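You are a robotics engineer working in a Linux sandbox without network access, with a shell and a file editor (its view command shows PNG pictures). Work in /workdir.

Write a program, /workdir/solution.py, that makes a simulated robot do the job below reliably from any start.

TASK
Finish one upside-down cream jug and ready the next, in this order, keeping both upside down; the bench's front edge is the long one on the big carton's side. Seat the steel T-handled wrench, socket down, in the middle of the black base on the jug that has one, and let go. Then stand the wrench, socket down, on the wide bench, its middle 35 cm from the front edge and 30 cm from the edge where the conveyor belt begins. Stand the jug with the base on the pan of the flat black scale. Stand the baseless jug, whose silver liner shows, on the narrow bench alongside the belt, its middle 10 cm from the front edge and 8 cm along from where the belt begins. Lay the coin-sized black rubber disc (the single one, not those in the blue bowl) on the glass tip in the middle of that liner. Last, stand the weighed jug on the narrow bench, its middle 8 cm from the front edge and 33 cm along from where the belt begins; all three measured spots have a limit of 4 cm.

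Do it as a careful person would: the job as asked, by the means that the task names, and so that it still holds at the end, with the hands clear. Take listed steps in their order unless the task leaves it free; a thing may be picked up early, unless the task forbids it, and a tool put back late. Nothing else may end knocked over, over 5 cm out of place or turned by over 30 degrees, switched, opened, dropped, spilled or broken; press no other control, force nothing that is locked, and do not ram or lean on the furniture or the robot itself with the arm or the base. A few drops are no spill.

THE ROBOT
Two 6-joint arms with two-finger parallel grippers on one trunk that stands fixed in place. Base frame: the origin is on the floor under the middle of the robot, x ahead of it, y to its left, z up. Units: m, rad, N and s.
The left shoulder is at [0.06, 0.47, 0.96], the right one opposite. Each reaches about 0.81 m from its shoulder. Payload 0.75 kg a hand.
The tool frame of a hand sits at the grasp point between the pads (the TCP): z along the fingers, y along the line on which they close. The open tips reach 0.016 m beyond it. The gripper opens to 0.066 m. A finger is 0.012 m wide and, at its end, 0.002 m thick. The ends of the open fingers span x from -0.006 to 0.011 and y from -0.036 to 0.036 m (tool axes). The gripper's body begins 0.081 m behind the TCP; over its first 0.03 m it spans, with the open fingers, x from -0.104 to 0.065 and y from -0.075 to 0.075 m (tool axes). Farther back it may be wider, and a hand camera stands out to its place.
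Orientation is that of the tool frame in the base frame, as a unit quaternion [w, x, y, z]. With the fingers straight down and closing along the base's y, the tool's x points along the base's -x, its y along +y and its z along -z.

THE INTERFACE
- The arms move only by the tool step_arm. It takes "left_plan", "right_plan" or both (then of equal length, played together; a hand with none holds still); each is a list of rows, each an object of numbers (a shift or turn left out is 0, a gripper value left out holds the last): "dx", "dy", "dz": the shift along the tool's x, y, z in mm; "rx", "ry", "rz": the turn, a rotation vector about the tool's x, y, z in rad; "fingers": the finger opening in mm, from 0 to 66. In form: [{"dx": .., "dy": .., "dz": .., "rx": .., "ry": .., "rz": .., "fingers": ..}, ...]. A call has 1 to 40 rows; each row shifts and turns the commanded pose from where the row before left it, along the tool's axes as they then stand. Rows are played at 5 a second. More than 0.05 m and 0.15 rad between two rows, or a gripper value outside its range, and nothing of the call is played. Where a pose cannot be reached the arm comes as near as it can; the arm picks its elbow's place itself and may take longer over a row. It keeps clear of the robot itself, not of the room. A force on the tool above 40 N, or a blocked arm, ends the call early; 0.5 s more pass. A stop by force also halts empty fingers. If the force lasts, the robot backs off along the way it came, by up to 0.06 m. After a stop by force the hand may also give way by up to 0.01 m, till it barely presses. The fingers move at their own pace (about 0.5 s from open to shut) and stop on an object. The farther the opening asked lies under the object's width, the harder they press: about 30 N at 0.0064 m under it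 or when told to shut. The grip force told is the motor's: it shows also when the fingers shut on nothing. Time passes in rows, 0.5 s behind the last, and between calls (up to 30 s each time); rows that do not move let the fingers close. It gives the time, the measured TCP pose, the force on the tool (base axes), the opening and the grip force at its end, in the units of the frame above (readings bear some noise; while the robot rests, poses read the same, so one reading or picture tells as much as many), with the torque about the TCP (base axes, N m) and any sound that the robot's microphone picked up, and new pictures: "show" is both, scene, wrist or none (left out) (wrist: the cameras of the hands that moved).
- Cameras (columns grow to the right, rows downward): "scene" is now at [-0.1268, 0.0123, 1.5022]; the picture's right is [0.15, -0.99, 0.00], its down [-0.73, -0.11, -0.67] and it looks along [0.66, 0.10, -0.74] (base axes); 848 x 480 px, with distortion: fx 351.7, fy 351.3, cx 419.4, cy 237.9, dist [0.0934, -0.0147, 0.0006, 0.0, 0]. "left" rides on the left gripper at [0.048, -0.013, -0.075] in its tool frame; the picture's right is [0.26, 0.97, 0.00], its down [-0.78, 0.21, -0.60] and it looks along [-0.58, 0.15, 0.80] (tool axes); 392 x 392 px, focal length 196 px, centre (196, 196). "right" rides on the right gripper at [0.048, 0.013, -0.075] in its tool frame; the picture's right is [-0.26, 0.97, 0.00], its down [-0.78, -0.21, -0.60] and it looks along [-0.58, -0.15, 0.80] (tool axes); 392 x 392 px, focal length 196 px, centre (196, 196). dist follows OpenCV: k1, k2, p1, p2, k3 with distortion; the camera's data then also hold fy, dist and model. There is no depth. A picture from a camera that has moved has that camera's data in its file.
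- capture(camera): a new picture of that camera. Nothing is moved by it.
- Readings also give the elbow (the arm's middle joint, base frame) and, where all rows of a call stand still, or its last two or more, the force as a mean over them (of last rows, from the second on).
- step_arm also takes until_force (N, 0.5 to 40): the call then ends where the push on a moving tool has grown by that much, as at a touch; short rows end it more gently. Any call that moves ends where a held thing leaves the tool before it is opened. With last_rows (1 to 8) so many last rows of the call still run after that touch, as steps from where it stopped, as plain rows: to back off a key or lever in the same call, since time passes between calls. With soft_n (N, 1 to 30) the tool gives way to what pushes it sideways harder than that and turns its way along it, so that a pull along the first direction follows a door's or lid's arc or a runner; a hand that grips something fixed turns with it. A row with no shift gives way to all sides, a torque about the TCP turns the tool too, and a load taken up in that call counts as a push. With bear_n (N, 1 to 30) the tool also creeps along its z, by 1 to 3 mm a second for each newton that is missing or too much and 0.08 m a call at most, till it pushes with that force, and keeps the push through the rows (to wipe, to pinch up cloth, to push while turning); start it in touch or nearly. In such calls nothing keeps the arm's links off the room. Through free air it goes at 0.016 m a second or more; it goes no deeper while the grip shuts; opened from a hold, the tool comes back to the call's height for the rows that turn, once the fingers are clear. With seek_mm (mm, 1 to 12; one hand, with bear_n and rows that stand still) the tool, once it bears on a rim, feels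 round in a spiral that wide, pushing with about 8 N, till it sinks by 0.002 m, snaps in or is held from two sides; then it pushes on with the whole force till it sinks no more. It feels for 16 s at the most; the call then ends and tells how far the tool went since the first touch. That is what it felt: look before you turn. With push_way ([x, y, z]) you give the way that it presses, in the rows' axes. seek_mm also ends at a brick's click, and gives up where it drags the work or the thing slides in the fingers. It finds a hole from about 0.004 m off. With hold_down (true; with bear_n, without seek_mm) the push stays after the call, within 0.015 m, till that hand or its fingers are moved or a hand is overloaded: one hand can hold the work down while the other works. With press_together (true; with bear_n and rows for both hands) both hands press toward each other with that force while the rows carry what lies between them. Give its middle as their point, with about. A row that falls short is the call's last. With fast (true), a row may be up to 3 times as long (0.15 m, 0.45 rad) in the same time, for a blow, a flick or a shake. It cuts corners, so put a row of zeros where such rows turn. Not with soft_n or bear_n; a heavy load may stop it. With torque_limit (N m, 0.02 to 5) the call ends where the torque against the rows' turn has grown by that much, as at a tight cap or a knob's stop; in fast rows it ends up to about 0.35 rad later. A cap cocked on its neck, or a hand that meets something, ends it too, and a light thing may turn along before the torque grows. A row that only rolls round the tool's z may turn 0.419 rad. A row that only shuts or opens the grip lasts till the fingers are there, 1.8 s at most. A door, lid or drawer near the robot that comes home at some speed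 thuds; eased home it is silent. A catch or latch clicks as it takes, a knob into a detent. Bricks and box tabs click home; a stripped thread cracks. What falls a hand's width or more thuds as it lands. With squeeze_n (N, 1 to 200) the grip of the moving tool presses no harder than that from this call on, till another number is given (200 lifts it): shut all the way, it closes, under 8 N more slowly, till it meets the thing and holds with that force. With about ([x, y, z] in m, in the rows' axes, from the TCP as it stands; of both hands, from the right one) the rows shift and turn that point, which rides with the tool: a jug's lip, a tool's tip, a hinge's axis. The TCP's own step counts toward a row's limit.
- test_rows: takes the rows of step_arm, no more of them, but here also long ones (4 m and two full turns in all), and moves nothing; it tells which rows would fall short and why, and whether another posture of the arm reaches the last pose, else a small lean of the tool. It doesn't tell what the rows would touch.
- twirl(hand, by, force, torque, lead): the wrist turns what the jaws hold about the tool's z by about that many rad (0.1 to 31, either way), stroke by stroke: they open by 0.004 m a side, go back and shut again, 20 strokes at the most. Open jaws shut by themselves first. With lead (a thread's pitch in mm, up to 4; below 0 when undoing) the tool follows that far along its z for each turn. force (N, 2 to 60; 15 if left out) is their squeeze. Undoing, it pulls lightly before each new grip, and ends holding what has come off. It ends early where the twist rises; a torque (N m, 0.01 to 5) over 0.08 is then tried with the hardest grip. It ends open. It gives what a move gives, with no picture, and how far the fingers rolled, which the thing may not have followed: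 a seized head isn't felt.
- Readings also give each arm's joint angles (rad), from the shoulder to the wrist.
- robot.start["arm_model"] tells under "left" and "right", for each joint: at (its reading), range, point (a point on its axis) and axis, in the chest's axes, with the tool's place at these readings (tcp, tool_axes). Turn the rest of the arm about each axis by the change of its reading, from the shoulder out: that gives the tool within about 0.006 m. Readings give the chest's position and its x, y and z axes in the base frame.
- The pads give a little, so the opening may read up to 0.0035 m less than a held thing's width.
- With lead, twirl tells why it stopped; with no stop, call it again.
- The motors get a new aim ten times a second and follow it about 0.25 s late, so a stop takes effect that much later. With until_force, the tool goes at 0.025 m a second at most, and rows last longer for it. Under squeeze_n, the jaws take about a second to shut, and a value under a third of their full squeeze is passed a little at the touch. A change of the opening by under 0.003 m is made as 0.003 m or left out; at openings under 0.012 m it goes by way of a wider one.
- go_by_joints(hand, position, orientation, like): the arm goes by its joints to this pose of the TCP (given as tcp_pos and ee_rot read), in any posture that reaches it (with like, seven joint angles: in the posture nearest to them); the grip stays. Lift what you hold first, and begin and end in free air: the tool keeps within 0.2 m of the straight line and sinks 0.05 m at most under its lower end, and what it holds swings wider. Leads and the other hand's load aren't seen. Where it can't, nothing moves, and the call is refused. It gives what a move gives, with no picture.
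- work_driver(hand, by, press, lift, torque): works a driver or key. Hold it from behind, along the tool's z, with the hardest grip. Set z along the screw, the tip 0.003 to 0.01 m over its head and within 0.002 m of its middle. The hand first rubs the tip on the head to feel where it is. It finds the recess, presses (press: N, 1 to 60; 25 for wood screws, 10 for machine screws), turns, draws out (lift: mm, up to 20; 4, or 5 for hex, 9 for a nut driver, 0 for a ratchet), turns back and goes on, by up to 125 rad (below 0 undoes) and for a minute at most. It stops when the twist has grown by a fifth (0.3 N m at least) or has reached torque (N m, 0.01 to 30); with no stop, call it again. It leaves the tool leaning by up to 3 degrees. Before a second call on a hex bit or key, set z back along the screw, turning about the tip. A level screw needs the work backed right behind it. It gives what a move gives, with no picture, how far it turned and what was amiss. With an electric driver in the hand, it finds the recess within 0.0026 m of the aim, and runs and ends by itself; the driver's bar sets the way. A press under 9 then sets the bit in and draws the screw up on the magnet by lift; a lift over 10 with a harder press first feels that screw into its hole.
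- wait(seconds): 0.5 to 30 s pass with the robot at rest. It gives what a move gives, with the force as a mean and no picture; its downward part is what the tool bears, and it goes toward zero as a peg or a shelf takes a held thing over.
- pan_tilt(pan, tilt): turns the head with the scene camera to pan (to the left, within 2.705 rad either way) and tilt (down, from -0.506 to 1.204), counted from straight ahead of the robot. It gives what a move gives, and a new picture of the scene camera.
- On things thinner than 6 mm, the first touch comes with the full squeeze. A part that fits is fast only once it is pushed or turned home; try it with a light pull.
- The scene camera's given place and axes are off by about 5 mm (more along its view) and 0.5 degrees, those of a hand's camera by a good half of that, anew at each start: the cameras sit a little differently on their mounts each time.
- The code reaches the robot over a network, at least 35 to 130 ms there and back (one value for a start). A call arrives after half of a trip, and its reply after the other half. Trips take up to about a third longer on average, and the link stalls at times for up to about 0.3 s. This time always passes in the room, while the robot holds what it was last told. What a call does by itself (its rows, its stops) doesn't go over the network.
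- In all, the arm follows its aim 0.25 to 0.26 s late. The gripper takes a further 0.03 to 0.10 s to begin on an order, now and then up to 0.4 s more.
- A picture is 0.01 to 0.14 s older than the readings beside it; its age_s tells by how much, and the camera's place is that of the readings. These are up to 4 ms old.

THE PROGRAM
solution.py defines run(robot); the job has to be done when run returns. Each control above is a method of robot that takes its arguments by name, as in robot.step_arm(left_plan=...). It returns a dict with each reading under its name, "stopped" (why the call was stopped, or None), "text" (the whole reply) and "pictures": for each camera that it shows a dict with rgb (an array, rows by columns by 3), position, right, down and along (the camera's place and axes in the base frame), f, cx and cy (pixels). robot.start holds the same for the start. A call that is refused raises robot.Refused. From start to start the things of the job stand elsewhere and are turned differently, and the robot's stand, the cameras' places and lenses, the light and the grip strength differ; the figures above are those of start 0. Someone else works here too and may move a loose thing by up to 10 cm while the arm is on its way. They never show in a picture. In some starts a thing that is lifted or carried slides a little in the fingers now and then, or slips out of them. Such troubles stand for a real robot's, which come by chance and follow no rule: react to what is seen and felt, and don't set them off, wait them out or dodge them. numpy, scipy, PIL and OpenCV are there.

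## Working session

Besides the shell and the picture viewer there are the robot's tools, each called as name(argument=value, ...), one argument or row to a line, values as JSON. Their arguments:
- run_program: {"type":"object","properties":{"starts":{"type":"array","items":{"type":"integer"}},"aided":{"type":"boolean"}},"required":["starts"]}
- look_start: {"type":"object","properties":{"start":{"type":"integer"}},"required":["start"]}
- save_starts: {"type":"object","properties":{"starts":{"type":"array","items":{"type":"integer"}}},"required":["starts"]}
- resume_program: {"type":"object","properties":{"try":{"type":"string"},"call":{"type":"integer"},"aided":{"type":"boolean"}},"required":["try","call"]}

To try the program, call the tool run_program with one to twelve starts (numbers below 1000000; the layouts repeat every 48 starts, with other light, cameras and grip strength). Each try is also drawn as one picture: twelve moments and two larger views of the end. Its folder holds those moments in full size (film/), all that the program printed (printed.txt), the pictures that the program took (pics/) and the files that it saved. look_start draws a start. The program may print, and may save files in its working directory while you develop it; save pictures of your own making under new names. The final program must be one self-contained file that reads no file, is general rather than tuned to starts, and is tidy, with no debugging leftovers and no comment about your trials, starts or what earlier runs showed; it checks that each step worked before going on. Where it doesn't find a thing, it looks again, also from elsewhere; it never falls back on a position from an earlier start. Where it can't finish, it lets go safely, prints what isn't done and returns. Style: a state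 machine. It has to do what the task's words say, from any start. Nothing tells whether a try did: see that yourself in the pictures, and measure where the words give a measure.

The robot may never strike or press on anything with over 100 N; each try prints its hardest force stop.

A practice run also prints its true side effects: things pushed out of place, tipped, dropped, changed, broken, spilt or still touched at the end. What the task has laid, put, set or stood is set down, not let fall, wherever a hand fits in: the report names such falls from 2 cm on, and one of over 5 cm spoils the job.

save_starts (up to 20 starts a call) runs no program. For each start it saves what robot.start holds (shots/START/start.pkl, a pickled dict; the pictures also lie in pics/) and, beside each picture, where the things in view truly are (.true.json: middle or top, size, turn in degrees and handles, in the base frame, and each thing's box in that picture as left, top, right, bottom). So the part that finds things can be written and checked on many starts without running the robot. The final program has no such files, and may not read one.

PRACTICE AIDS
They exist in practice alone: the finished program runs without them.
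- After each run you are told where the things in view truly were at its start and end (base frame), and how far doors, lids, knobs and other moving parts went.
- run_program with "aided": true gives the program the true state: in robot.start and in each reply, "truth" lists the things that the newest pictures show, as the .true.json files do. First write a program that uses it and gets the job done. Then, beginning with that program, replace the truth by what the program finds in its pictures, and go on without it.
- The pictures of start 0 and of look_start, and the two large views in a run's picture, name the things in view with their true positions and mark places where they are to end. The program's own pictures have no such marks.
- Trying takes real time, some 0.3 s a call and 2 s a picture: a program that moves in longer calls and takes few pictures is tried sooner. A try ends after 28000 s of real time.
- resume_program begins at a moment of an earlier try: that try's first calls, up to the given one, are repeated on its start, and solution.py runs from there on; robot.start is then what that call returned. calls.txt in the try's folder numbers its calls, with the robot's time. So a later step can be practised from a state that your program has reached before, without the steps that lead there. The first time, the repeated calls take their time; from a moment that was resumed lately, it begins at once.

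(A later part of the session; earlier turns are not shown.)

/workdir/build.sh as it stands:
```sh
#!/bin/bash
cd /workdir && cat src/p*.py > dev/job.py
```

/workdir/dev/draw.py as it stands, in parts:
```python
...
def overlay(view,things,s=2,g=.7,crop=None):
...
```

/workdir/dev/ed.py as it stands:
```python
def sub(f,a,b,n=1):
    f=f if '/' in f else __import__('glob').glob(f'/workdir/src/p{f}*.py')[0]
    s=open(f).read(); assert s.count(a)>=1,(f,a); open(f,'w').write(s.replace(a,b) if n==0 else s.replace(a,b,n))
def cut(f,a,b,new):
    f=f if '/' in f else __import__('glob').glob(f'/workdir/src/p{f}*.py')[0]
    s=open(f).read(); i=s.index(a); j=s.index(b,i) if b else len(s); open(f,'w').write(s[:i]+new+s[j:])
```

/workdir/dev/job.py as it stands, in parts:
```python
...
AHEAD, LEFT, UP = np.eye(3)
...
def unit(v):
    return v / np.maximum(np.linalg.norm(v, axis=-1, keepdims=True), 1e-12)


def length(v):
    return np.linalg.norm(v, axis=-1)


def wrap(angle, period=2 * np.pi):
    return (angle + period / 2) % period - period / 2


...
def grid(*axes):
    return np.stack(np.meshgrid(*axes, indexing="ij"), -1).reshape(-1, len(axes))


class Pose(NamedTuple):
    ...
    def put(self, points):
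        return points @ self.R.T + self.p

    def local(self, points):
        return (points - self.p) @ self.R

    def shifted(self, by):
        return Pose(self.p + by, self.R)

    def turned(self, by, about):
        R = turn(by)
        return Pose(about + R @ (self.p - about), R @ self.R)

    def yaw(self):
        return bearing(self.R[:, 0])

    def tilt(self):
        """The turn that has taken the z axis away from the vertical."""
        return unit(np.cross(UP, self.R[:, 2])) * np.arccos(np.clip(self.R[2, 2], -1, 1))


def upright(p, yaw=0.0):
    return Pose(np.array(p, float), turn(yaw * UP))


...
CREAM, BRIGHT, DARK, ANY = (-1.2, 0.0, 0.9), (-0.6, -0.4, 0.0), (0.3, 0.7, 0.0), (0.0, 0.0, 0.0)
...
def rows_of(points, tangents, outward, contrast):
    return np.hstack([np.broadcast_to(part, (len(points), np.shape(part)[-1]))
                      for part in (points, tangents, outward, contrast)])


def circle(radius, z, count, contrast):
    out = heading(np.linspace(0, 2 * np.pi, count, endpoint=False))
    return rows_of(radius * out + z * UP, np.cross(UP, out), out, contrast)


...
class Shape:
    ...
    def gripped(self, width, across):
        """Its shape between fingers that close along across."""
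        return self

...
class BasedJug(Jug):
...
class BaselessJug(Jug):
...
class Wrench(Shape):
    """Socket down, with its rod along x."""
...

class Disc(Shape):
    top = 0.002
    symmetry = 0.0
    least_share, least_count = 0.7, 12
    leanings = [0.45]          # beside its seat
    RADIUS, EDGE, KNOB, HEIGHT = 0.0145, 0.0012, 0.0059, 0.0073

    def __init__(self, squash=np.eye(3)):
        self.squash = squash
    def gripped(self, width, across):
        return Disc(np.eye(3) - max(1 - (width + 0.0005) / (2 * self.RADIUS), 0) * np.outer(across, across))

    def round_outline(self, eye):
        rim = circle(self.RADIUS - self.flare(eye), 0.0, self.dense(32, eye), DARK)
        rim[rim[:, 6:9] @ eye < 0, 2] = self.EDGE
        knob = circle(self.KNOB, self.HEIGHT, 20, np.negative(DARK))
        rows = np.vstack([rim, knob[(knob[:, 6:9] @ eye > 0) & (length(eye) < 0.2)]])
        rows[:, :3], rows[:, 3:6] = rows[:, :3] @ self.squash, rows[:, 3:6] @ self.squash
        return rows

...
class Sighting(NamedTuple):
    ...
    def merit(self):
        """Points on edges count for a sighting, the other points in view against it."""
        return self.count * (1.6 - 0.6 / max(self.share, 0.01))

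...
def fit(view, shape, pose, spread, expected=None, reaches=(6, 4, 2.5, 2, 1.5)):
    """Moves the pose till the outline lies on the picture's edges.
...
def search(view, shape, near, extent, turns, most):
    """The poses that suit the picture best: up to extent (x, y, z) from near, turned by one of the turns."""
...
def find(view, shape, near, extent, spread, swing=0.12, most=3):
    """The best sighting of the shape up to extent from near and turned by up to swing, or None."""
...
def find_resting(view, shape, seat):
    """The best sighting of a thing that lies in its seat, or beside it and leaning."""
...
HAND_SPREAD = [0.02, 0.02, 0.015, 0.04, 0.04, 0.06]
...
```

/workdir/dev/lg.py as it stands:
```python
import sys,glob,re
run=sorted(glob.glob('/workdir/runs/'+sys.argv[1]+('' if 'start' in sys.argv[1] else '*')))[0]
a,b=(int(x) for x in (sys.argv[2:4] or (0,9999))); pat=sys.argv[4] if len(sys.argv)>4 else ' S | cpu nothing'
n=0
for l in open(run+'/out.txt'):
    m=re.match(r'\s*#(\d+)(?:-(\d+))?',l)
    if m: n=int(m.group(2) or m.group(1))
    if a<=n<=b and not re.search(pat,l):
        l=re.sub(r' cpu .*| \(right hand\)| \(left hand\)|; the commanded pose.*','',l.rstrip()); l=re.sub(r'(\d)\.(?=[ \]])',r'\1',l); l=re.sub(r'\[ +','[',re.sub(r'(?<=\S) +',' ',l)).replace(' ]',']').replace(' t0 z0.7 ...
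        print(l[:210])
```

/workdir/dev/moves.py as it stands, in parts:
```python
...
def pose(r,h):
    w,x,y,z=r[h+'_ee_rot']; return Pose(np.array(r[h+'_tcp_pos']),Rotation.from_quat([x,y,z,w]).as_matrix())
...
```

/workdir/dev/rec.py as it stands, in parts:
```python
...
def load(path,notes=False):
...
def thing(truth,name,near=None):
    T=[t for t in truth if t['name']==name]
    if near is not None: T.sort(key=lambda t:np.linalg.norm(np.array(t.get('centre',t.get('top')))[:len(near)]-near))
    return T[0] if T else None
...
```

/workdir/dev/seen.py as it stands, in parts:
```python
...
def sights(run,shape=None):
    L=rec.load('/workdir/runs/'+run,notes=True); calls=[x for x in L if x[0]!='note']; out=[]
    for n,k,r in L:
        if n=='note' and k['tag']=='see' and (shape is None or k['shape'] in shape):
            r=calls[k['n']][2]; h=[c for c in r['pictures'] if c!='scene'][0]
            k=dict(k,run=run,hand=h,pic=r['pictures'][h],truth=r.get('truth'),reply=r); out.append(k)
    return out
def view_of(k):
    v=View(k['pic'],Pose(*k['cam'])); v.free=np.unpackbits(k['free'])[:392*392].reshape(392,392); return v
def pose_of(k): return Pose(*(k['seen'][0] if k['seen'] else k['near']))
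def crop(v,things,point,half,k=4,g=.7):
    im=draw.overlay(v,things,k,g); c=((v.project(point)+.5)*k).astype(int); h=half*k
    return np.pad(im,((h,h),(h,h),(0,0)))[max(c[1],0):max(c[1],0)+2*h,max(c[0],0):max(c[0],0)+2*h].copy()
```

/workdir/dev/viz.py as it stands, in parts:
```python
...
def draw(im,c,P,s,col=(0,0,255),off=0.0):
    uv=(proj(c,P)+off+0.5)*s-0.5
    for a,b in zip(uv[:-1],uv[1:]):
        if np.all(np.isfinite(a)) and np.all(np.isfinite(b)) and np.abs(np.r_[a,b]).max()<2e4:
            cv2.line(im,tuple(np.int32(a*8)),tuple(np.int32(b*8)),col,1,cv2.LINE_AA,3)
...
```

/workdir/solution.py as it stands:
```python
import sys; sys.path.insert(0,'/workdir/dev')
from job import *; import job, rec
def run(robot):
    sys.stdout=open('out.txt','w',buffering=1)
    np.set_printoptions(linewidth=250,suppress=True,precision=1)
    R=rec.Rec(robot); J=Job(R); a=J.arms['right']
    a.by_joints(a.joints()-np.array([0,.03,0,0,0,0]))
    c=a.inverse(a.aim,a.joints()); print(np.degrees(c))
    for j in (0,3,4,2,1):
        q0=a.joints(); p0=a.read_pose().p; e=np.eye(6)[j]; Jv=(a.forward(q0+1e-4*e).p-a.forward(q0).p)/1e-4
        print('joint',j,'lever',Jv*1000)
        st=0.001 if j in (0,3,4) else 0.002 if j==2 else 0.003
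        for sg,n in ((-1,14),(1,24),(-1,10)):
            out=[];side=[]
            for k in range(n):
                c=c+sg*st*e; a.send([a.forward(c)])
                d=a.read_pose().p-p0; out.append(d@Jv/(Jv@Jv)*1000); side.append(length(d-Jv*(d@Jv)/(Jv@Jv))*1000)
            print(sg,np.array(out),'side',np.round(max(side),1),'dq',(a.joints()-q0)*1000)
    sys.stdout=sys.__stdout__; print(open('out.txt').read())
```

```bash
cd /workdir && python3 dev/lg.py 024_start2 66 175 ' S |fingers|held H' | cut -c1-200
```

```text
#67 seat_wrench t=125.2 socket w [430 -123 1000] y-147 t0 z0.964; based va [433 -98 841] y78; baseless [560 133 841] y-1; rubber t [430 -210 724] y-90 t0 z0.72
  #68 find H BasedJug 0.82/92 [432.3 -126.5 719.8] yaw 78.5 tilt [-0.7 -0.5] d [1.4 -1.5 0.1]
  #68 rest H Wrench 0.84/272 [430.8 -123.7 963.7] yaw 34.0 tilt [-1.8 0.4] d [1.2 1.6 -0.1]
  #67-68 is_seated True true [2.2 -0.5 0] t0 dyaw 0.0
#68 stand_wrench t=126.0 socket w [430 -123 1000] y-147 t0 z0.964; based va [433 -98 841] y78; baseless [560 133 841] y-1; rubber t [430 -210 724] y-90 t0 z0.72
  #70-70 choose left z [0.5, -0.74, -0.45] p [477.5 -82.8 1028.9] q [51.9 34.7 65.5 11.8 17.2 76.9] dyaw 60 q [7.8 50.7 88.9 26.5 -24.4 71.1]
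  #72 find H Wrench NONE near [430.5 -111.5 964]
Trouble while standing the wrench on the wide bench: the wrench is not where it was.
#72 let_go t=138.5
#74 stand_wrench t=142.7 socket w [430 -123 1000] y-147 t0 z0.964; based va [433 -98 841] y78; baseless [560 133 841] y-1; rubber t [430 -210 724] y-90 t0 z0.72
  #76-76 choose left z [0.64, -0.68, -0.36] p [387.3 -144.8 1029.2] q [67.3 36.4 66.1 -62.8 21.2 -24.4] dyaw 15 q [6.3 51.7 91.9 -41.3 -37.9 -68.3]
  #78 find H Wrench NONE near [430.8 -111.7 964]
Trouble while standing the wrench on the wide bench: the wrench is not where it was.
#78 let_go t=157.0
#80 stand_wrench t=161.2 socket w [430 -123 1000] y-147 t0 z0.964; based va [433 -98 841] y78; baseless [560 133 841] y-1; rubber t [430 -210 724] y-90 t0 z0.72
  #82-82 choose left z [0.55, -0.71, -0.45] p [477.1 -81.1 1028.9] q [53.1 34.3 66.2 -2.5 16.5 92.8] dyaw 45 q [3.4 51.8 86.4 -9.5 -21.4 97.1]
  #84 find H Wrench 0.65/130 [447.5 -115.7 950.9] yaw 33.6 tilt [4.6 -2.8] d [12.6 -7.8 -13.4]
  #86 find H Wrench 0.57/153 [429.3 -122.5 951.7] yaw 35.4 tilt [2 -1] d [-12.8 1.6 -3.8]
  #82-91 take w 7.6 off [-3.7 -12 -12.3] skew [2 2.2 -4.5] held-nominal [1 -0.2 0]
  #92 STOP stretch 0.549 the left arm was stopped: stopped in row 4: the force on the tool passed its limit at 40 N (the readings are from after the stop); the com
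  #93 STOP stretch 0.548 the left arm was stopped: stopped in row 6: the force on the tool passed its limit at 40 N (the readings are from after the stop); the com
  #94-95 check_load w 7.6 socket w [431 -122 1006] y-145 t0 z0.969
  #96 STOP stretch 0.548 the left arm was stopped: stopped in row 3: the force on the tool passed its limit at 40 N (the readings are from after the stop); the com
  #97 STOP stretch 0.548 the left arm was stopped: stopped in row 6: the force on the tool passed its limit at 40 N (the readings are from after the stop); the com
  #98 STOP stretch 0.546 the left arm was stopped: stopped in row 6: the force on the tool passed its limit at 40 N (the readings are from after the stop); the com
  #99 STOP stretch 0.545 the left arm was stopped: stopped in row 5: the force on the tool passed its limit at 40 N (the readings are from after the stop); the com
Trouble with the wrench: the left arm was stopped: stopped in row 5: the force on the tool passed its limit at 40 N (the readings are from after the stop)
  #100 STOP stretch 0.545 the left arm was stopped: stopped in row 5: the force on the tool passed its limit at 40 N (the readings are from after the stop); the com
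  #101 STOP stretch 0.544 the left arm was stopped: stopped in row 6: the force on the tool passed its limit at 40 N (the readings are from after the stop); the com
  #102 STOP stretch 0.545 the left arm was stopped: stopped in row 7: the force on the tool passed its limit at 40 N (the readings are from after the stop); the com
  #103 STOP stretch 0.545 the left arm was stopped: stopped in row 6: the force on the tool passed its limit at 40 N (the readings are from after the stop); the com
Trouble while standing the wrench on the wide bench: the left arm was stopped: stopped in row 6: the force on the tool passed its limit at 40 N (the readings are from after the stop)
#103 let_go t=207.5
  #103-107 touch_down True lag [-0.7 -1.1 5.9] F [4.9, -8.7, 5.7]
#113 stand_wrench t=221.0 socket w [436 -117 1000] y-144 t0 z0.964; based va [438 -93 841] y81; baseless [560 133 841] y-1; rubber t [430 -210 724] y-90 t0 z0.72
  #115-115 choose left z [0.19, -0.91, -0.36] p [481.2 -74 1029.2] q [44.1 37.7 62.3 62.2 33.6 22.9] dyaw 75 q [6.6 49.5 95.2 9.3 -31.4 88.8]
  #117 find H Wrench 0.63/129 [414.1 -134.1 961] yaw 30.3 tilt [-2.5 0.7] d [-18.5 -14.8 9.2]
  #119 find H Wrench 0.57/177 [421.3 -122.1 953.5] yaw 29.5 tilt [0.7 0.4] d [6.4 7 -1.4]
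  #115-127 take w 7.2 off [-15.3 -18.2 -10.5] skew [-0.2 1.5 -3.4] held-nominal [-0.5 1.4 0.5]
  #128 STOP stretch 0.564 the left arm was stopped: stopped in row 3: the force on the tool passed its limit at 40 N (the readings are from after the stop); the com
  #129 STOP stretch 0.564 the left arm was stopped: stopped in row 7: the force on the tool passed its limit at 40 N (the readings are from after the stop); the com
  #130 STOP stretch 0.564 the left arm was stopped: stopped in row 7: the force on the tool passed its limit at 40 N (the readings are from after the stop); the com
  #131 STOP stretch 0.565 the left arm was stopped: stopped in row 8: the force on the tool passed its limit at 40 N (the readings are from after the stop); the com
Trouble while standing the wrench on the wide bench: the left arm was stopped: stopped in row 8: the force on the tool passed its limit at 40 N (the readings are from after the stop)
#131 let_go t=255.3
  #131-134 touch_down True lag [1.5 -0 3.5] F [14.0, -13.0, 3.8]
#140 stand_wrench t=268.0 socket w [433 -117 1000] y-142 t0 z0.964; based va [438 -93 841] y82; baseless [560 133 841] y-1; rubber t [430 -210 724] y-90 t0 z0.72
  #142-142 choose left z [0.34, -0.83, -0.45] p [393.2 -144.6 1028.9] q [58.8 36.7 62 27.4 20.9 -115.4] dyaw 45 q [10.4 52.9 83.5 -34.6 -22.4 -58.6]
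  #144 find H Wrench 0.61/107 [432.7 -131.4 947.4] yaw 36.8 tilt [-0.6 -1.2] d [12.1 -5.4 -6.1]
  #146 find H Wrench 0.71/146 [430.7 -133 951.3] yaw 32.2 tilt [3.1 -0] d [1.1 -6.3 6.6]
  #142-152 take w 5.6 off [-3.9 -29 -12.8] skew [0.8 1.2 -4.2] held-nominal [0.1 0.7 -0.2]
  #153 STOP stretch 0.562 the left arm was stopped: stopped in row 5: the force on the tool passed its limit at 40 N (the readings are from after the stop); the com
  #155 STOP stretch 0.563 the left arm was stopped: stopped in row 1: the force on the tool passed its limit at 40 N (the readings are from after the stop); the com
Trouble while standing the wrench on the wide bench: the left arm was stopped: stopped in row 1: the force on the tool passed its limit at 40 N (the readings are from after the stop)
#155 let_go t=297.9
  #155-158 touch_down True lag [0.2 -1.5 -7.6] F [10.0, -14.8, 1.0]
#164 stand_wrench t=310.6 socket w [434 -118 1000] y-143 t0 z0.964; based va [438 -93 841] y82; baseless [560 133 841] y-1; rubber t [430 -210 724] y-90 t0 z0.72
  #166-166 choose left z [0.65, -0.66, -0.36] p [391.4 -140.4 1029.2] q [66.8 35.8 67.4 -66.3 20.5 -24.7] dyaw 15 q [6.5 52.1 91.7 -40.1 -38.4 -72.9]
  #168 find H Wrench 0.58/64 [467.4 -127 961.7] yaw 30.5 tilt [-0 -0.3] d [37.1 8.1 10.5]
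  #170 find H Wrench 0.59/110 [453.4 -126.2 958.3] yaw 33.2 tilt [1.5 -0.6] d [-14 -0.7 -2.7]
  #166-175 take w 5.2 off [18.8 -21.6 -5.8] skew [0.9 1.1 -4.4] held-nominal [1.1 0.4 -0.1]
```

```bash
cd /workdir && cp dev/stub.py solution.py && cat dev/seen.py dev/draw.py && cat > /tmp/v.py <<'EOF'
from seen import *
import rec
L=rec.load('/workdir/runs/024_start4')
ims=[]
for n,c in ((192,None),(195,None),(203,None),(206,None),(211,None),(215,None)):
    p=L[n][2]['pictures']['right']['rgb']; ims.append(p)
im=np.vstack([np.hstack(ims[:3]),np.hstack(ims[3:])])
cv2.imwrite('view/a.png',cv2.resize(im[...,::-1],None,fx=1.3,fy=1.3,interpolation=cv2.INTER_CUBIC))
EOF
./py /tmp/v.py
```

```text
import sys,glob; sys.path.insert(0,'/workdir/dev')
from job import *; import rec, draw; from mont import mont
np.set_printoptions(linewidth=200,suppress=True,precision=1)
def sights(run,shape=None):
    L=rec.load('/workdir/runs/'+run,notes=True); calls=[x for x in L if x[0]!='note']; out=[]
    for n,k,r in L:
        if n=='note' and k['tag']=='see' and (shape is None or k['shape'] in shape):
            r=calls[k['n']][2]; h=[c for c in r['pictures'] if c!='scene'][0]
            k=dict(k,run=run,hand=h,pic=r['pictures'][h],truth=r.get('truth'),reply=r); out.append(k)
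    return out
def view_of(k):
    v=View(k['pic'],Pose(*k['cam'])); v.free=np.unpackbits(k['free'])[:392*392].reshape(392,392); return v
def pose_of(k): return Pose(*(k['seen'][0] if k['seen'] else k['near']))
def crop(v,things,point,half,k=4,g=.7):
    im=draw.overlay(v,things,k,g); c=((v.project(point)+.5)*k).astype(int); h=half*k
    return np.pad(im,((h,h),(h,h),(0,0)))[max(c[1],0):max(c[1],0)+2*h,max(c[0],0):max(c[0],0)+2*h].copy()
from job import *
def overlay(view,things,s=2,g=.7,crop=None):
    im=np.uint8(255*(view.rgb[...,::-1]/255.)**g); im=np.where(view.free[...,None]>0,im,(im*.6+[70,0,0]).astype(np.uint8))
    im=cv2.resize(im,None,fx=s,fy=s,interpolation=cv2.INTER_CUBIC)
    for shape,pose in things:
        rows=shape.outline(pose.local(view.pose.p)); px,n=view.lay(rows,pose); off,tr=view.edges(px,n,rows[:,9:],1.5)
        for u,o,t,v in zip(px,off,tr,view.sees(px)):
            if v: cv2.circle(im,tuple(np.int32((u+.5)*s*8-4)),12,(0,200,0) if t>.5 and abs(o)<.9 else (0,0,255),-1,cv2.LINE_AA,3)
    if crop is not None: im=im[int(crop[1]*s):int(crop[3]*s),int(crop[0]*s):int(crop[2]*s)]
    return np.ascontiguousarray(im)
```

View /workdir/view/a.png

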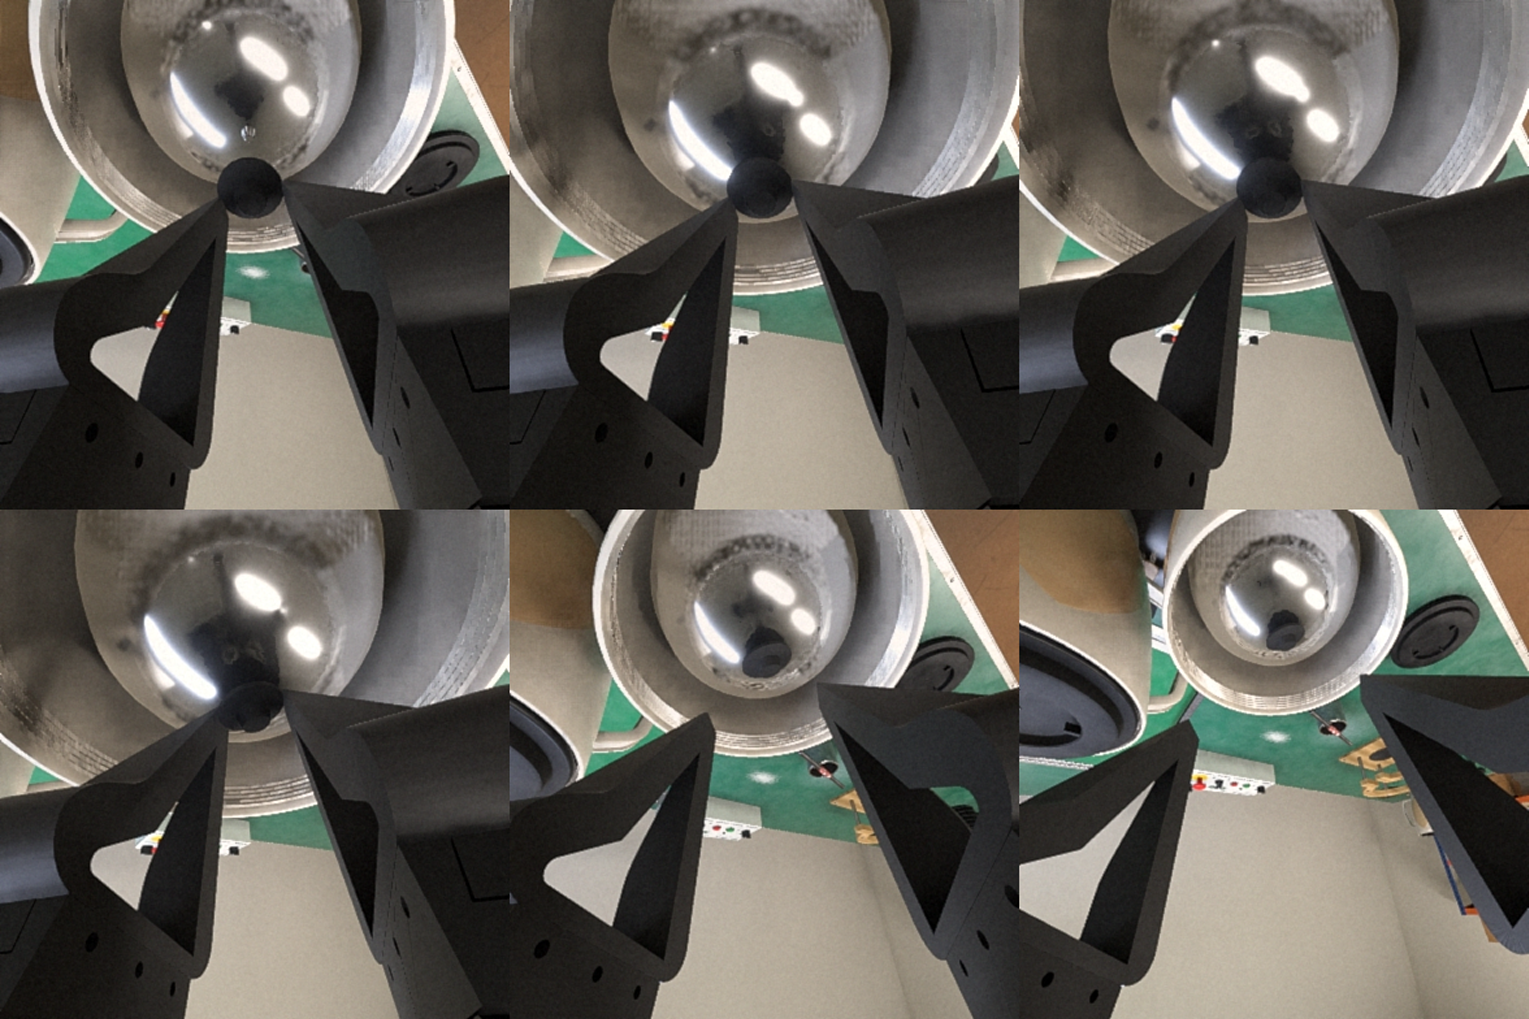

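```bash
cd /workdir && cat > /tmp/v.py <<'EOF'
from seen import *
import rec
K=[k for k in sights('024_start4') if k['shape']=='Disc' and k['n'] in (203,206,211,215)]
ims=[];ims2=[]
for k in K:
    v=view_of(k); p=pose_of(k); sh=Disc() if k['n']>210 else Disc().gripped(.0233,np.array([0,1.,0]))
    ims.append(crop(v,[],Pose(*k['near']).p,38,5,.5)); ims2.append(crop(v,[(sh,p)],Pose(*k['near']).p,38,5,.5))
cv2.imwrite('view/a.png',np.vstack([np.hstack(ims),np.hstack(ims2)]))
EOF
./py /tmp/v.py; grep -l "rest H Disc" runs/*/out.txt; grep -h "is_seated\|Disc" runs/02[0-3]*/out.txt | tail -30 | cut -c1-160
```

```text
runs/019_start1/out.txt
runs/019_start4/out.txt
runs/024_start4/out.txtgrep: runs/02[0-3]*/out.txt: No such file or directory
```

View /workdir/view/a.png

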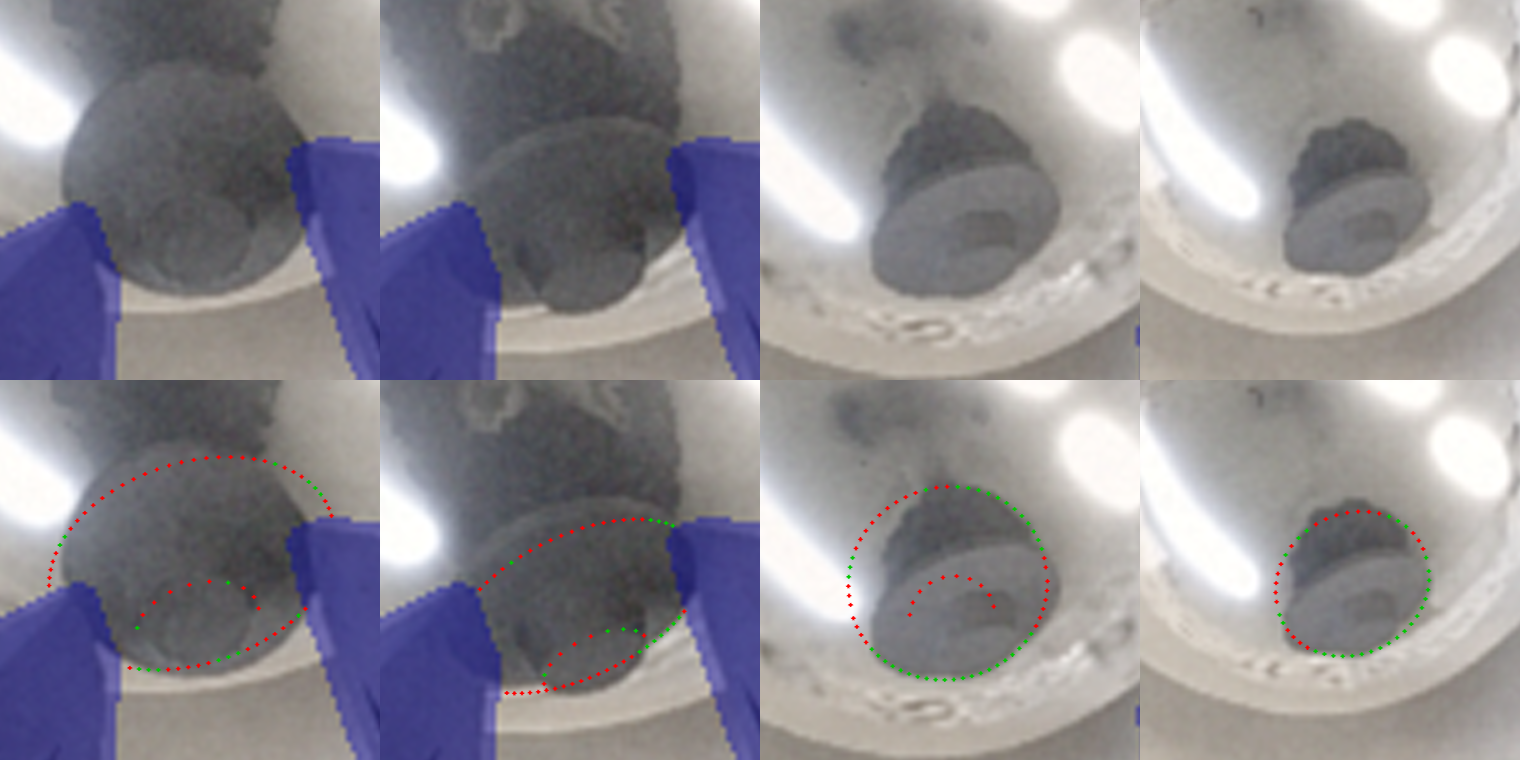

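```bash
cd /workdir && cp -r src src_bak_0430 && PYTHONPATH=dev python3 - <<'EOF'
from ed import *
sub('1','''        rim[rim[:, 6:9] @ eye < 0, 2] = self.EDGE
        knob = circle(self.KNOB, self.HEIGHT, 20, np.negative(DARK))
        rows = np.vstack([rim, knob[(knob[:, 6:9] @ eye > 0) & (length(eye) < 0.2)]])
''','''        facing, close = rim[:, 6:9] @ unit(eye * [1, 1, 0]), length(eye) < 0.21
        rim[facing < 0, 2] = self.EDGE
        rim[(facing > 0.4) & close, 9:] = ANY    # on the liner, its darker mirror image lies on this side
        knob = circle(self.KNOB, self.HEIGHT, 20, np.negative(DARK))
        rows = np.vstack([rim, knob[(knob[:, 6:9] @ eye > 0) & close]])
''')
EOF
./build.sh; cat > /tmp/v.py <<'EOF'
from seen import *
import rec,time
ims=[]
for run in ('019_start1','019_start4','024_start4'):
  S=sights(run)
  for k in S:
    if k['shape']=='Disc' and k['how']=='rest':
        v=view_of(k); seat=Pose(*k['near']); t=time.time(); s=find_resting(v,Disc(),seat)
        tr=rec.thing(k['truth'],'rubber tip guard')
        print(run,k['n'],'old %.2f'%k['seen'][1],'new %.2f/%d'%(s.share,s.count),(s.pose.p-seat.p)*1000,np.degrees(s.pose.tilt()),'true',tr and (tr['centre'],tr['tilt']),'d %.2f'%length(v.pose.p-seat.p),'%.1f'%(time.time()-t))
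        ims.append(crop(v,[(Disc(),s.pose)],seat.p,36,4,.5))
    if k['shape']=='BaselessJug' and k['seen'] and k['state']=='stand_baseless' and k['how']=='find':
        v=view_of(k); seat=pose_of(k).shifted(BaselessJug.SEAT*UP); s=find_resting(v,Disc(),seat)
        print(run,k['n'],'EMPTY %.2f/%d'%(s.share,s.count),(s.pose.p-seat.p)*1000,np.degrees(s.pose.tilt()),'d %.2f'%length(v.pose.p-seat.p))
        ims.append(crop(v,[(Disc(),s.pose)],seat.p,36,4,.5))
ims=[cv2.resize(i,(288,288)) for i in ims]
while len(ims)%5: ims.append(ims[0]*0)
cv2.imwrite('view/a.png',np.vstack([np.hstack(ims[i:i+5]) for i in range(0,len(ims),5)]))
EOF
./py /tmp/v.py
```

```text
019_start1 126 EMPTY 0.44/16 [ 5.5  7.3 -0.1] [-25.8   3.2   0. ] d 0.27
019_start1 128 EMPTY 0.41/30 [ 1.6 26.6 -0.8] [-0.2 -1.1  0. ] d 0.16
019_start1 187 old 0.84 new 0.91/63 [-2.1  0.8  3.4] [  3.3 -25.3   0. ] true ([0.378, 0.008, 0.952], 25) d 0.17 0.1
019_start1 189 old 0.48 new 0.84/49 [-3.6  0.4  3.7] [  4.4 -24.8   0. ] true ([0.378, 0.008, 0.952], 25) d 0.20 0.1
019_start4 137 EMPTY 0.49/17 [  1.6 -10.9   3. ] [-0.1  4.5  0. ] d 0.27
019_start4 139 EMPTY 0.59/17 [11.7 -1.1  7.7] [-17.6  17.7   0. ] d 0.15
019_start4 198 old 0.83 new 0.96/69 [-2.1 -1.1  4.9] [ 16.2 -19.2   0. ] true ([0.409, -0.037, 0.952], 25) d 0.16 0.1
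019_start4 200 old 0.66 new 0.68/47 [-3.2 -2.4  8.6] [  3.8 -26.5   0. ] true ([0.409, -0.037, 0.952], 25) d 0.17 0.4
024_start4 133 EMPTY 0.50/17 [-13.2 -13.   -0.2] [17.8 21.5 -0. ] d 0.28
024_start4 135 EMPTY 0.71/17 [  5.9 -12.    3.9] [26.  -0.8  0. ] d 0.16
024_start4 211 old 0.51 new 0.76/54 [3.5 6.  1.1] [-22.5   6.1   0. ] true ([0.423, -0.034, 0.953], 24) d 0.16 0.1
024_start4 215 old 0.57 new 0.53/31 [-2.8  0.7  6.2] [ 2.8 -2.3  0. ] true ([0.423, -0.034, 0.953], 24) d 0.21 0.4
```

View /workdir/view/a.png

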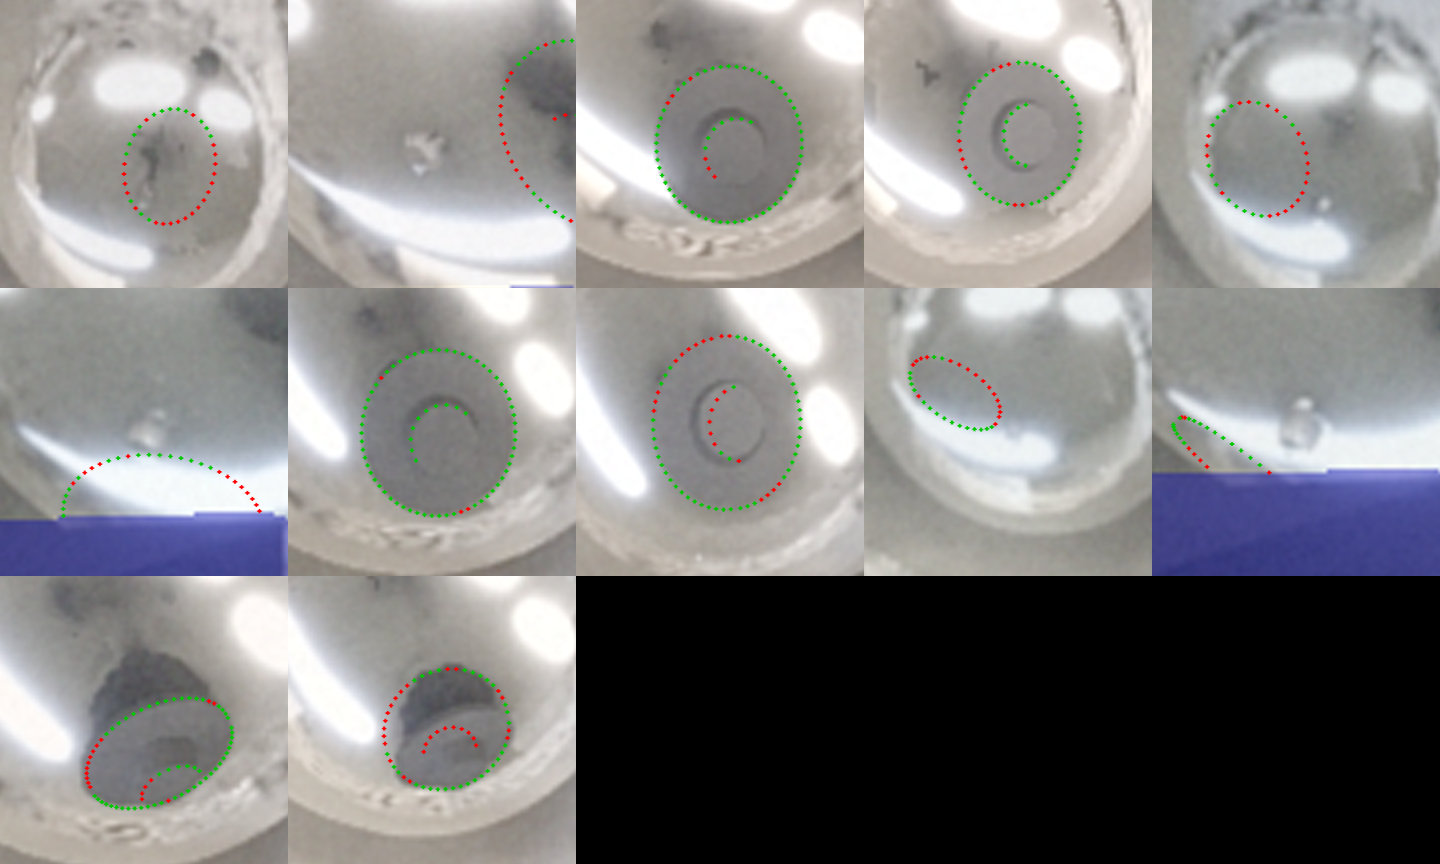

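```bash
cd /workdir && PYTHONPATH=dev python3 - <<'EOF'
from ed import *
sub('1','''class Disc(Shape):''','''class WrenchedJug(BasedJug):
    """With the wrench on it, at a pose in the jug's frame."""

    def __init__(self, pose):
        self.wrench, self.pose = Wrench(), pose

    def on_top(self, rows):
        return rows_of(self.pose.put(rows[:, :3]), rows[:, 3:6] @ self.pose.R.T, rows[:, 6:9] @ self.pose.R.T, rows[:, 9:])

    def round_outline(self, eye):
        return np.vstack([super().round_outline(eye), self.on_top(self.wrench.round_outline(self.pose.local(eye)))])

    def turning_outline(self, eye):
        return np.vstack([super().turning_outline(eye), self.on_top(self.wrench.turning_outline(self.pose.local(eye)))])

    def gap(self, points):
        return np.minimum(super().gap(points), self.wrench.gap(self.pose.local(points)))

    def has_colour(self, view, pose):
        return True


class Disc(Shape):''')
EOF
./build.sh; cat > /tmp/v.py <<'EOF'
from seen import *
import rec,time
ims=[]
for run,ns in (('024_start2',(72,78,84,86,117,119)),('024_start12',(45,46,47,48,49,50)),('024_start4',range(45,70))):
  for k in sights(run):
    if k['shape']=='Wrench' and k['how']=='find' and k['hand']=='left' and k['n'] in ns:
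        v=view_of(k); near=Pose(*k['near']); tw=rec.thing(k['truth'],'socket wrench'); tj=rec.thing(k['truth'],'based vacuum jug')
        rel=upright(BasedJug.SEAT*UP,wrap(np.radians(tw['yaw']-tj['yaw']),np.pi)); jy=np.radians(tj['yaw'])
        S=WrenchedJug(rel); t=time.time()
        s=find(v,S,upright(near.p-rel.p,jy),(.04,.04,.01),HAND_SPREAD,.12,3)
        cam=v.pose.p-near.p
        print(run,k['n'],'old',k['seen'] and '%.2f'%k['seen'][1],'new',s and ('%.2f/%d'%(s.share,s.count),(s.pose@rel).p*1000,np.degrees(s.pose.tilt()),round(np.degrees(s.pose.yaw()-jy),1)),'true',tw['centre'],'cam',cam*1000,'%.1f'%(time.time()-t))
        ims.append(draw.overlay(v,[(S,s.pose)] if s else [],1)) if 0 else ims.append(cv2.resize(draw.overlay(v,[(S,s.pose)] if s else [],2),(392,392),interpolation=cv2.INTER_AREA))
while len(ims)%4: ims.append(ims[0]*0)
cv2.imwrite('view/a.png',np.vstack([np.hstack(ims[i:i+4]) for i in range(0,len(ims),4)]))
EOF
./py /tmp/v.py
```

```text
024_start2 72 old None new None true [0.43, -0.123, 1.0] cam [-151.8  137.   166.2] 0.1
024_start2 78 old None new None true [0.43, -0.123, 1.0] cam [-121.6  169.3  142.9] 0.2
024_start2 84 old 0.65 new ('0.46/154', array([ 447.2, -112.1,  953. ]), array([ 3. , -2.3,  0. ]), np.float64(-3.6)) true [0.43, -0.123, 1.0] cam [-160.2  127.7  164.5] 0.1
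024_start2 86 old 0.57 new ('0.52/161', array([ 427.7, -122.3,  952.1]), array([ 2. ,  0.5, -0. ]), np.float64(0.8)) true [0.43, -0.123, 1.0] cam [-59.3  89.6 136.2] 0.5
024_start2 117 old 0.63 new ('0.66/228', array([ 411.8, -128. ,  962. ]), array([-0.9,  0.9,  0. ]), np.float64(-6.6)) true [0.436, -0.117, 1.0] cam [-88.9 181.5 149.3] 0.1
024_start2 119 old 0.57 new ('0.57/217', array([ 421.9, -117.4,  954.9]), array([ 2.4,  0.2, -0. ]), np.float64(-4.3)) true [0.436, -0.117, 1.0] cam [-11.3 131.1 132.7] 0.3
024_start12 46 old 0.57 new ('0.66/221', array([ 435.5, -163.7,  953.7]), array([ 0.1,  4.1, -0. ]), np.float64(0.7)) true [0.429, -0.173, 1.0] cam [-142.5  162.8  100. ] 0.1
024_start12 50 old 0.59 new ('0.56/170', array([ 433.4, -168.9,  960.2]), array([-0.3,  3.8,  0. ]), np.float64(2.6)) true [0.429, -0.173, 1.0] cam [-70.4 104.4 126.3] 0.3
024_start4 57 old None new None true [0.379, -0.122, 1.0] cam [-85.1 199.4  98.3] 0.3
024_start4 65 old 0.53 new ('0.54/203', array([ 375.8, -118. ,  963.7]), array([-2.4,  4.8,  0. ]), np.float64(-7.6)) true [0.379, -0.122, 1.0] cam [-142.9  138.1  154.3] 0.2
024_start4 68 old 0.60 new ('0.53/162', array([ 383.3, -115.7,  964.7]), array([ 0.7,  4.2, -0. ]), np.float64(3.3)) true [0.379, -0.122, 1.0] cam [-63.7  90.6 137.2] 0.4
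```

View /workdir/view/a.png

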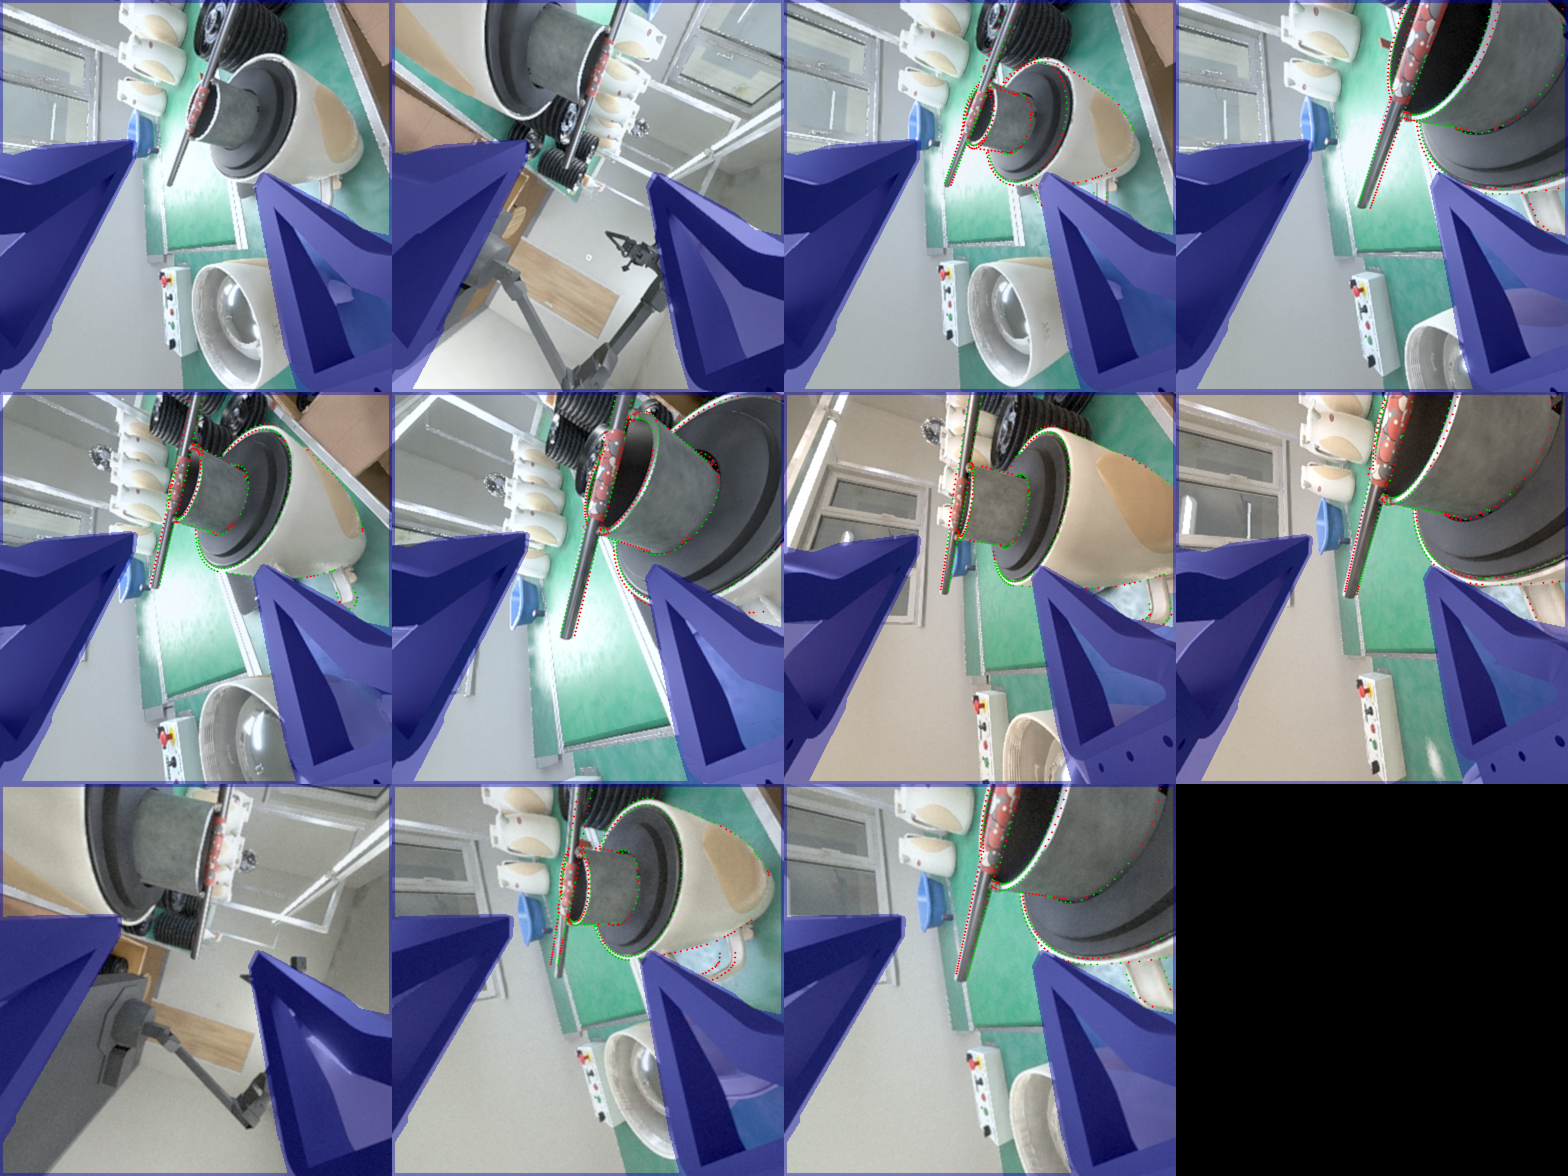

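```bash
cd /workdir && cat > /tmp/v.py <<'EOF'
from seen import *
import rec,time,pickle
ims=[];out=[]
for run,ns in (('024_start2',(72,78,84,86,117,119)),('024_start12',(45,46,47,48,49,50)),('024_start4',range(45,70))):
  for k in sights(run):
    if k['shape']=='Wrench' and k['how']=='find' and k['hand']=='left' and k['n'] in ns:
        v=view_of(k); near=Pose(*k['near']); tw=rec.thing(k['truth'],'socket wrench'); tj=rec.thing(k['truth'],'based vacuum jug')
        rel=upright(BasedJug.SEAT*UP,wrap(np.radians(tw['yaw']-tj['yaw']),np.pi)); jy=np.radians(tj['yaw'])
        S=WrenchedJug(rel); t=time.time(); n0=upright(near.p-rel.p,jy); best=[]
        for a,b in grid([-.08,0,.08],[-.08,0,.08]):
            n1=n0.turned([a,b,0],n0.put(.27*UP))
            for p in search(v,S,n1,np.array([.04,.04,.025]),[-.12,-.06,0,.06,.12],2):
                s=fit(v,S,p,[.02,.02,.02,.06,.06,.08]); s=fit(v,S,s.pose,[.02,.02,.02,.06,.06,.08]); best.append(s)
        s=max(best,key=Sighting.merit); cam=v.pose.p-near.p
        print(run,k['n'],'%.2f/%d'%(s.share,s.count),(s.pose@rel).p*1000,near.p*1000,np.degrees(s.pose.tilt()),round(np.degrees(s.pose.yaw()-jy),1),'hits',sum(b.merit()>.9*s.merit() for b in best),'%.1f'%(time.time()-t))
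        out.append((run,k['n'],tuple(s.pose),tuple(rel)))
        if k['n'] in (72,78,86,119,46,68): ims.append(cv2.resize(draw.overlay(v,[(S,s.pose)],3)[:900,:],(530*392//392,406),interpolation=cv2.INTER_AREA))
pickle.dump(out,open('/tmp/side.pkl','wb'))
while len(ims)%3: ims.append(ims[0]*0)
cv2.imwrite('view/a.png',np.vstack([np.hstack(ims[i:i+3]) for i in range(0,len(ims),3)]))
EOF
./py /tmp/v.py
```

```text
024_start2 72 0.61/200 [ 433.9 -111.5  948.1] [ 430.5 -111.5  964. ] [ 6.4 -3.2  0. ] -0.8 hits 5 2.6
024_start2 78 0.65/151 [ 451.2 -110.3  971.5] [ 430.8 -111.7  964. ] [ 5.3 -5.   0. ] 0.7 hits 2 3.0
024_start2 84 0.64/212 [ 442.  -110.   952.9] [ 432.  -112.7  964. ] [ 6.4 -3.8  0. ] -1.3 hits 2 2.6
024_start2 86 0.58/186 [ 430.  -123.1  951.1] [ 441.1 -126.2  955.4] [ 1.9 -1.4  0. ] -0.1 hits 3 9.8
024_start2 117 0.67/232 [ 412.1 -128.1  961.9] [ 433.3 -116.7  951.7] [-0.9  1.   0. ] -6.8 hits 6 2.7
024_start2 119 0.58/225 [ 421.8 -119.8  954.4] [ 415.3 -129.9  954.9] [ 1.5  0.  -0. ] -4.9 hits 1 6.3
024_start12 46 0.67/222 [ 435.5 -163.6  953.7] [ 440.2 -175.   964.1] [ 0.2  4.3 -0. ] 0.0 hits 6 2.5
024_start12 50 0.66/200 [ 430.8 -166.3  962.3] [ 454.7 -176.5  951.7] [-0.  4.  0.] 2.3 hits 3 7.7
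024_start4 57 0.62/155 [ 388.6 -109.3  962.7] [ 378.8 -128.8  963.9] [-2.1  4.1  0. ] 2.2 hits 2 3.2
024_start4 65 0.62/236 [ 375.7 -117.7  964.2] [ 378.9 -128.8  963.9] [-2.5  4.7  0. ] 2.3 hits 6 3.0
024_start4 68 0.62/188 [ 381.  -114.1  966.7] [ 391.  -116.8  954.7] [ 0.7  4.6 -0. ] 2.2 hits 4 9.5
```

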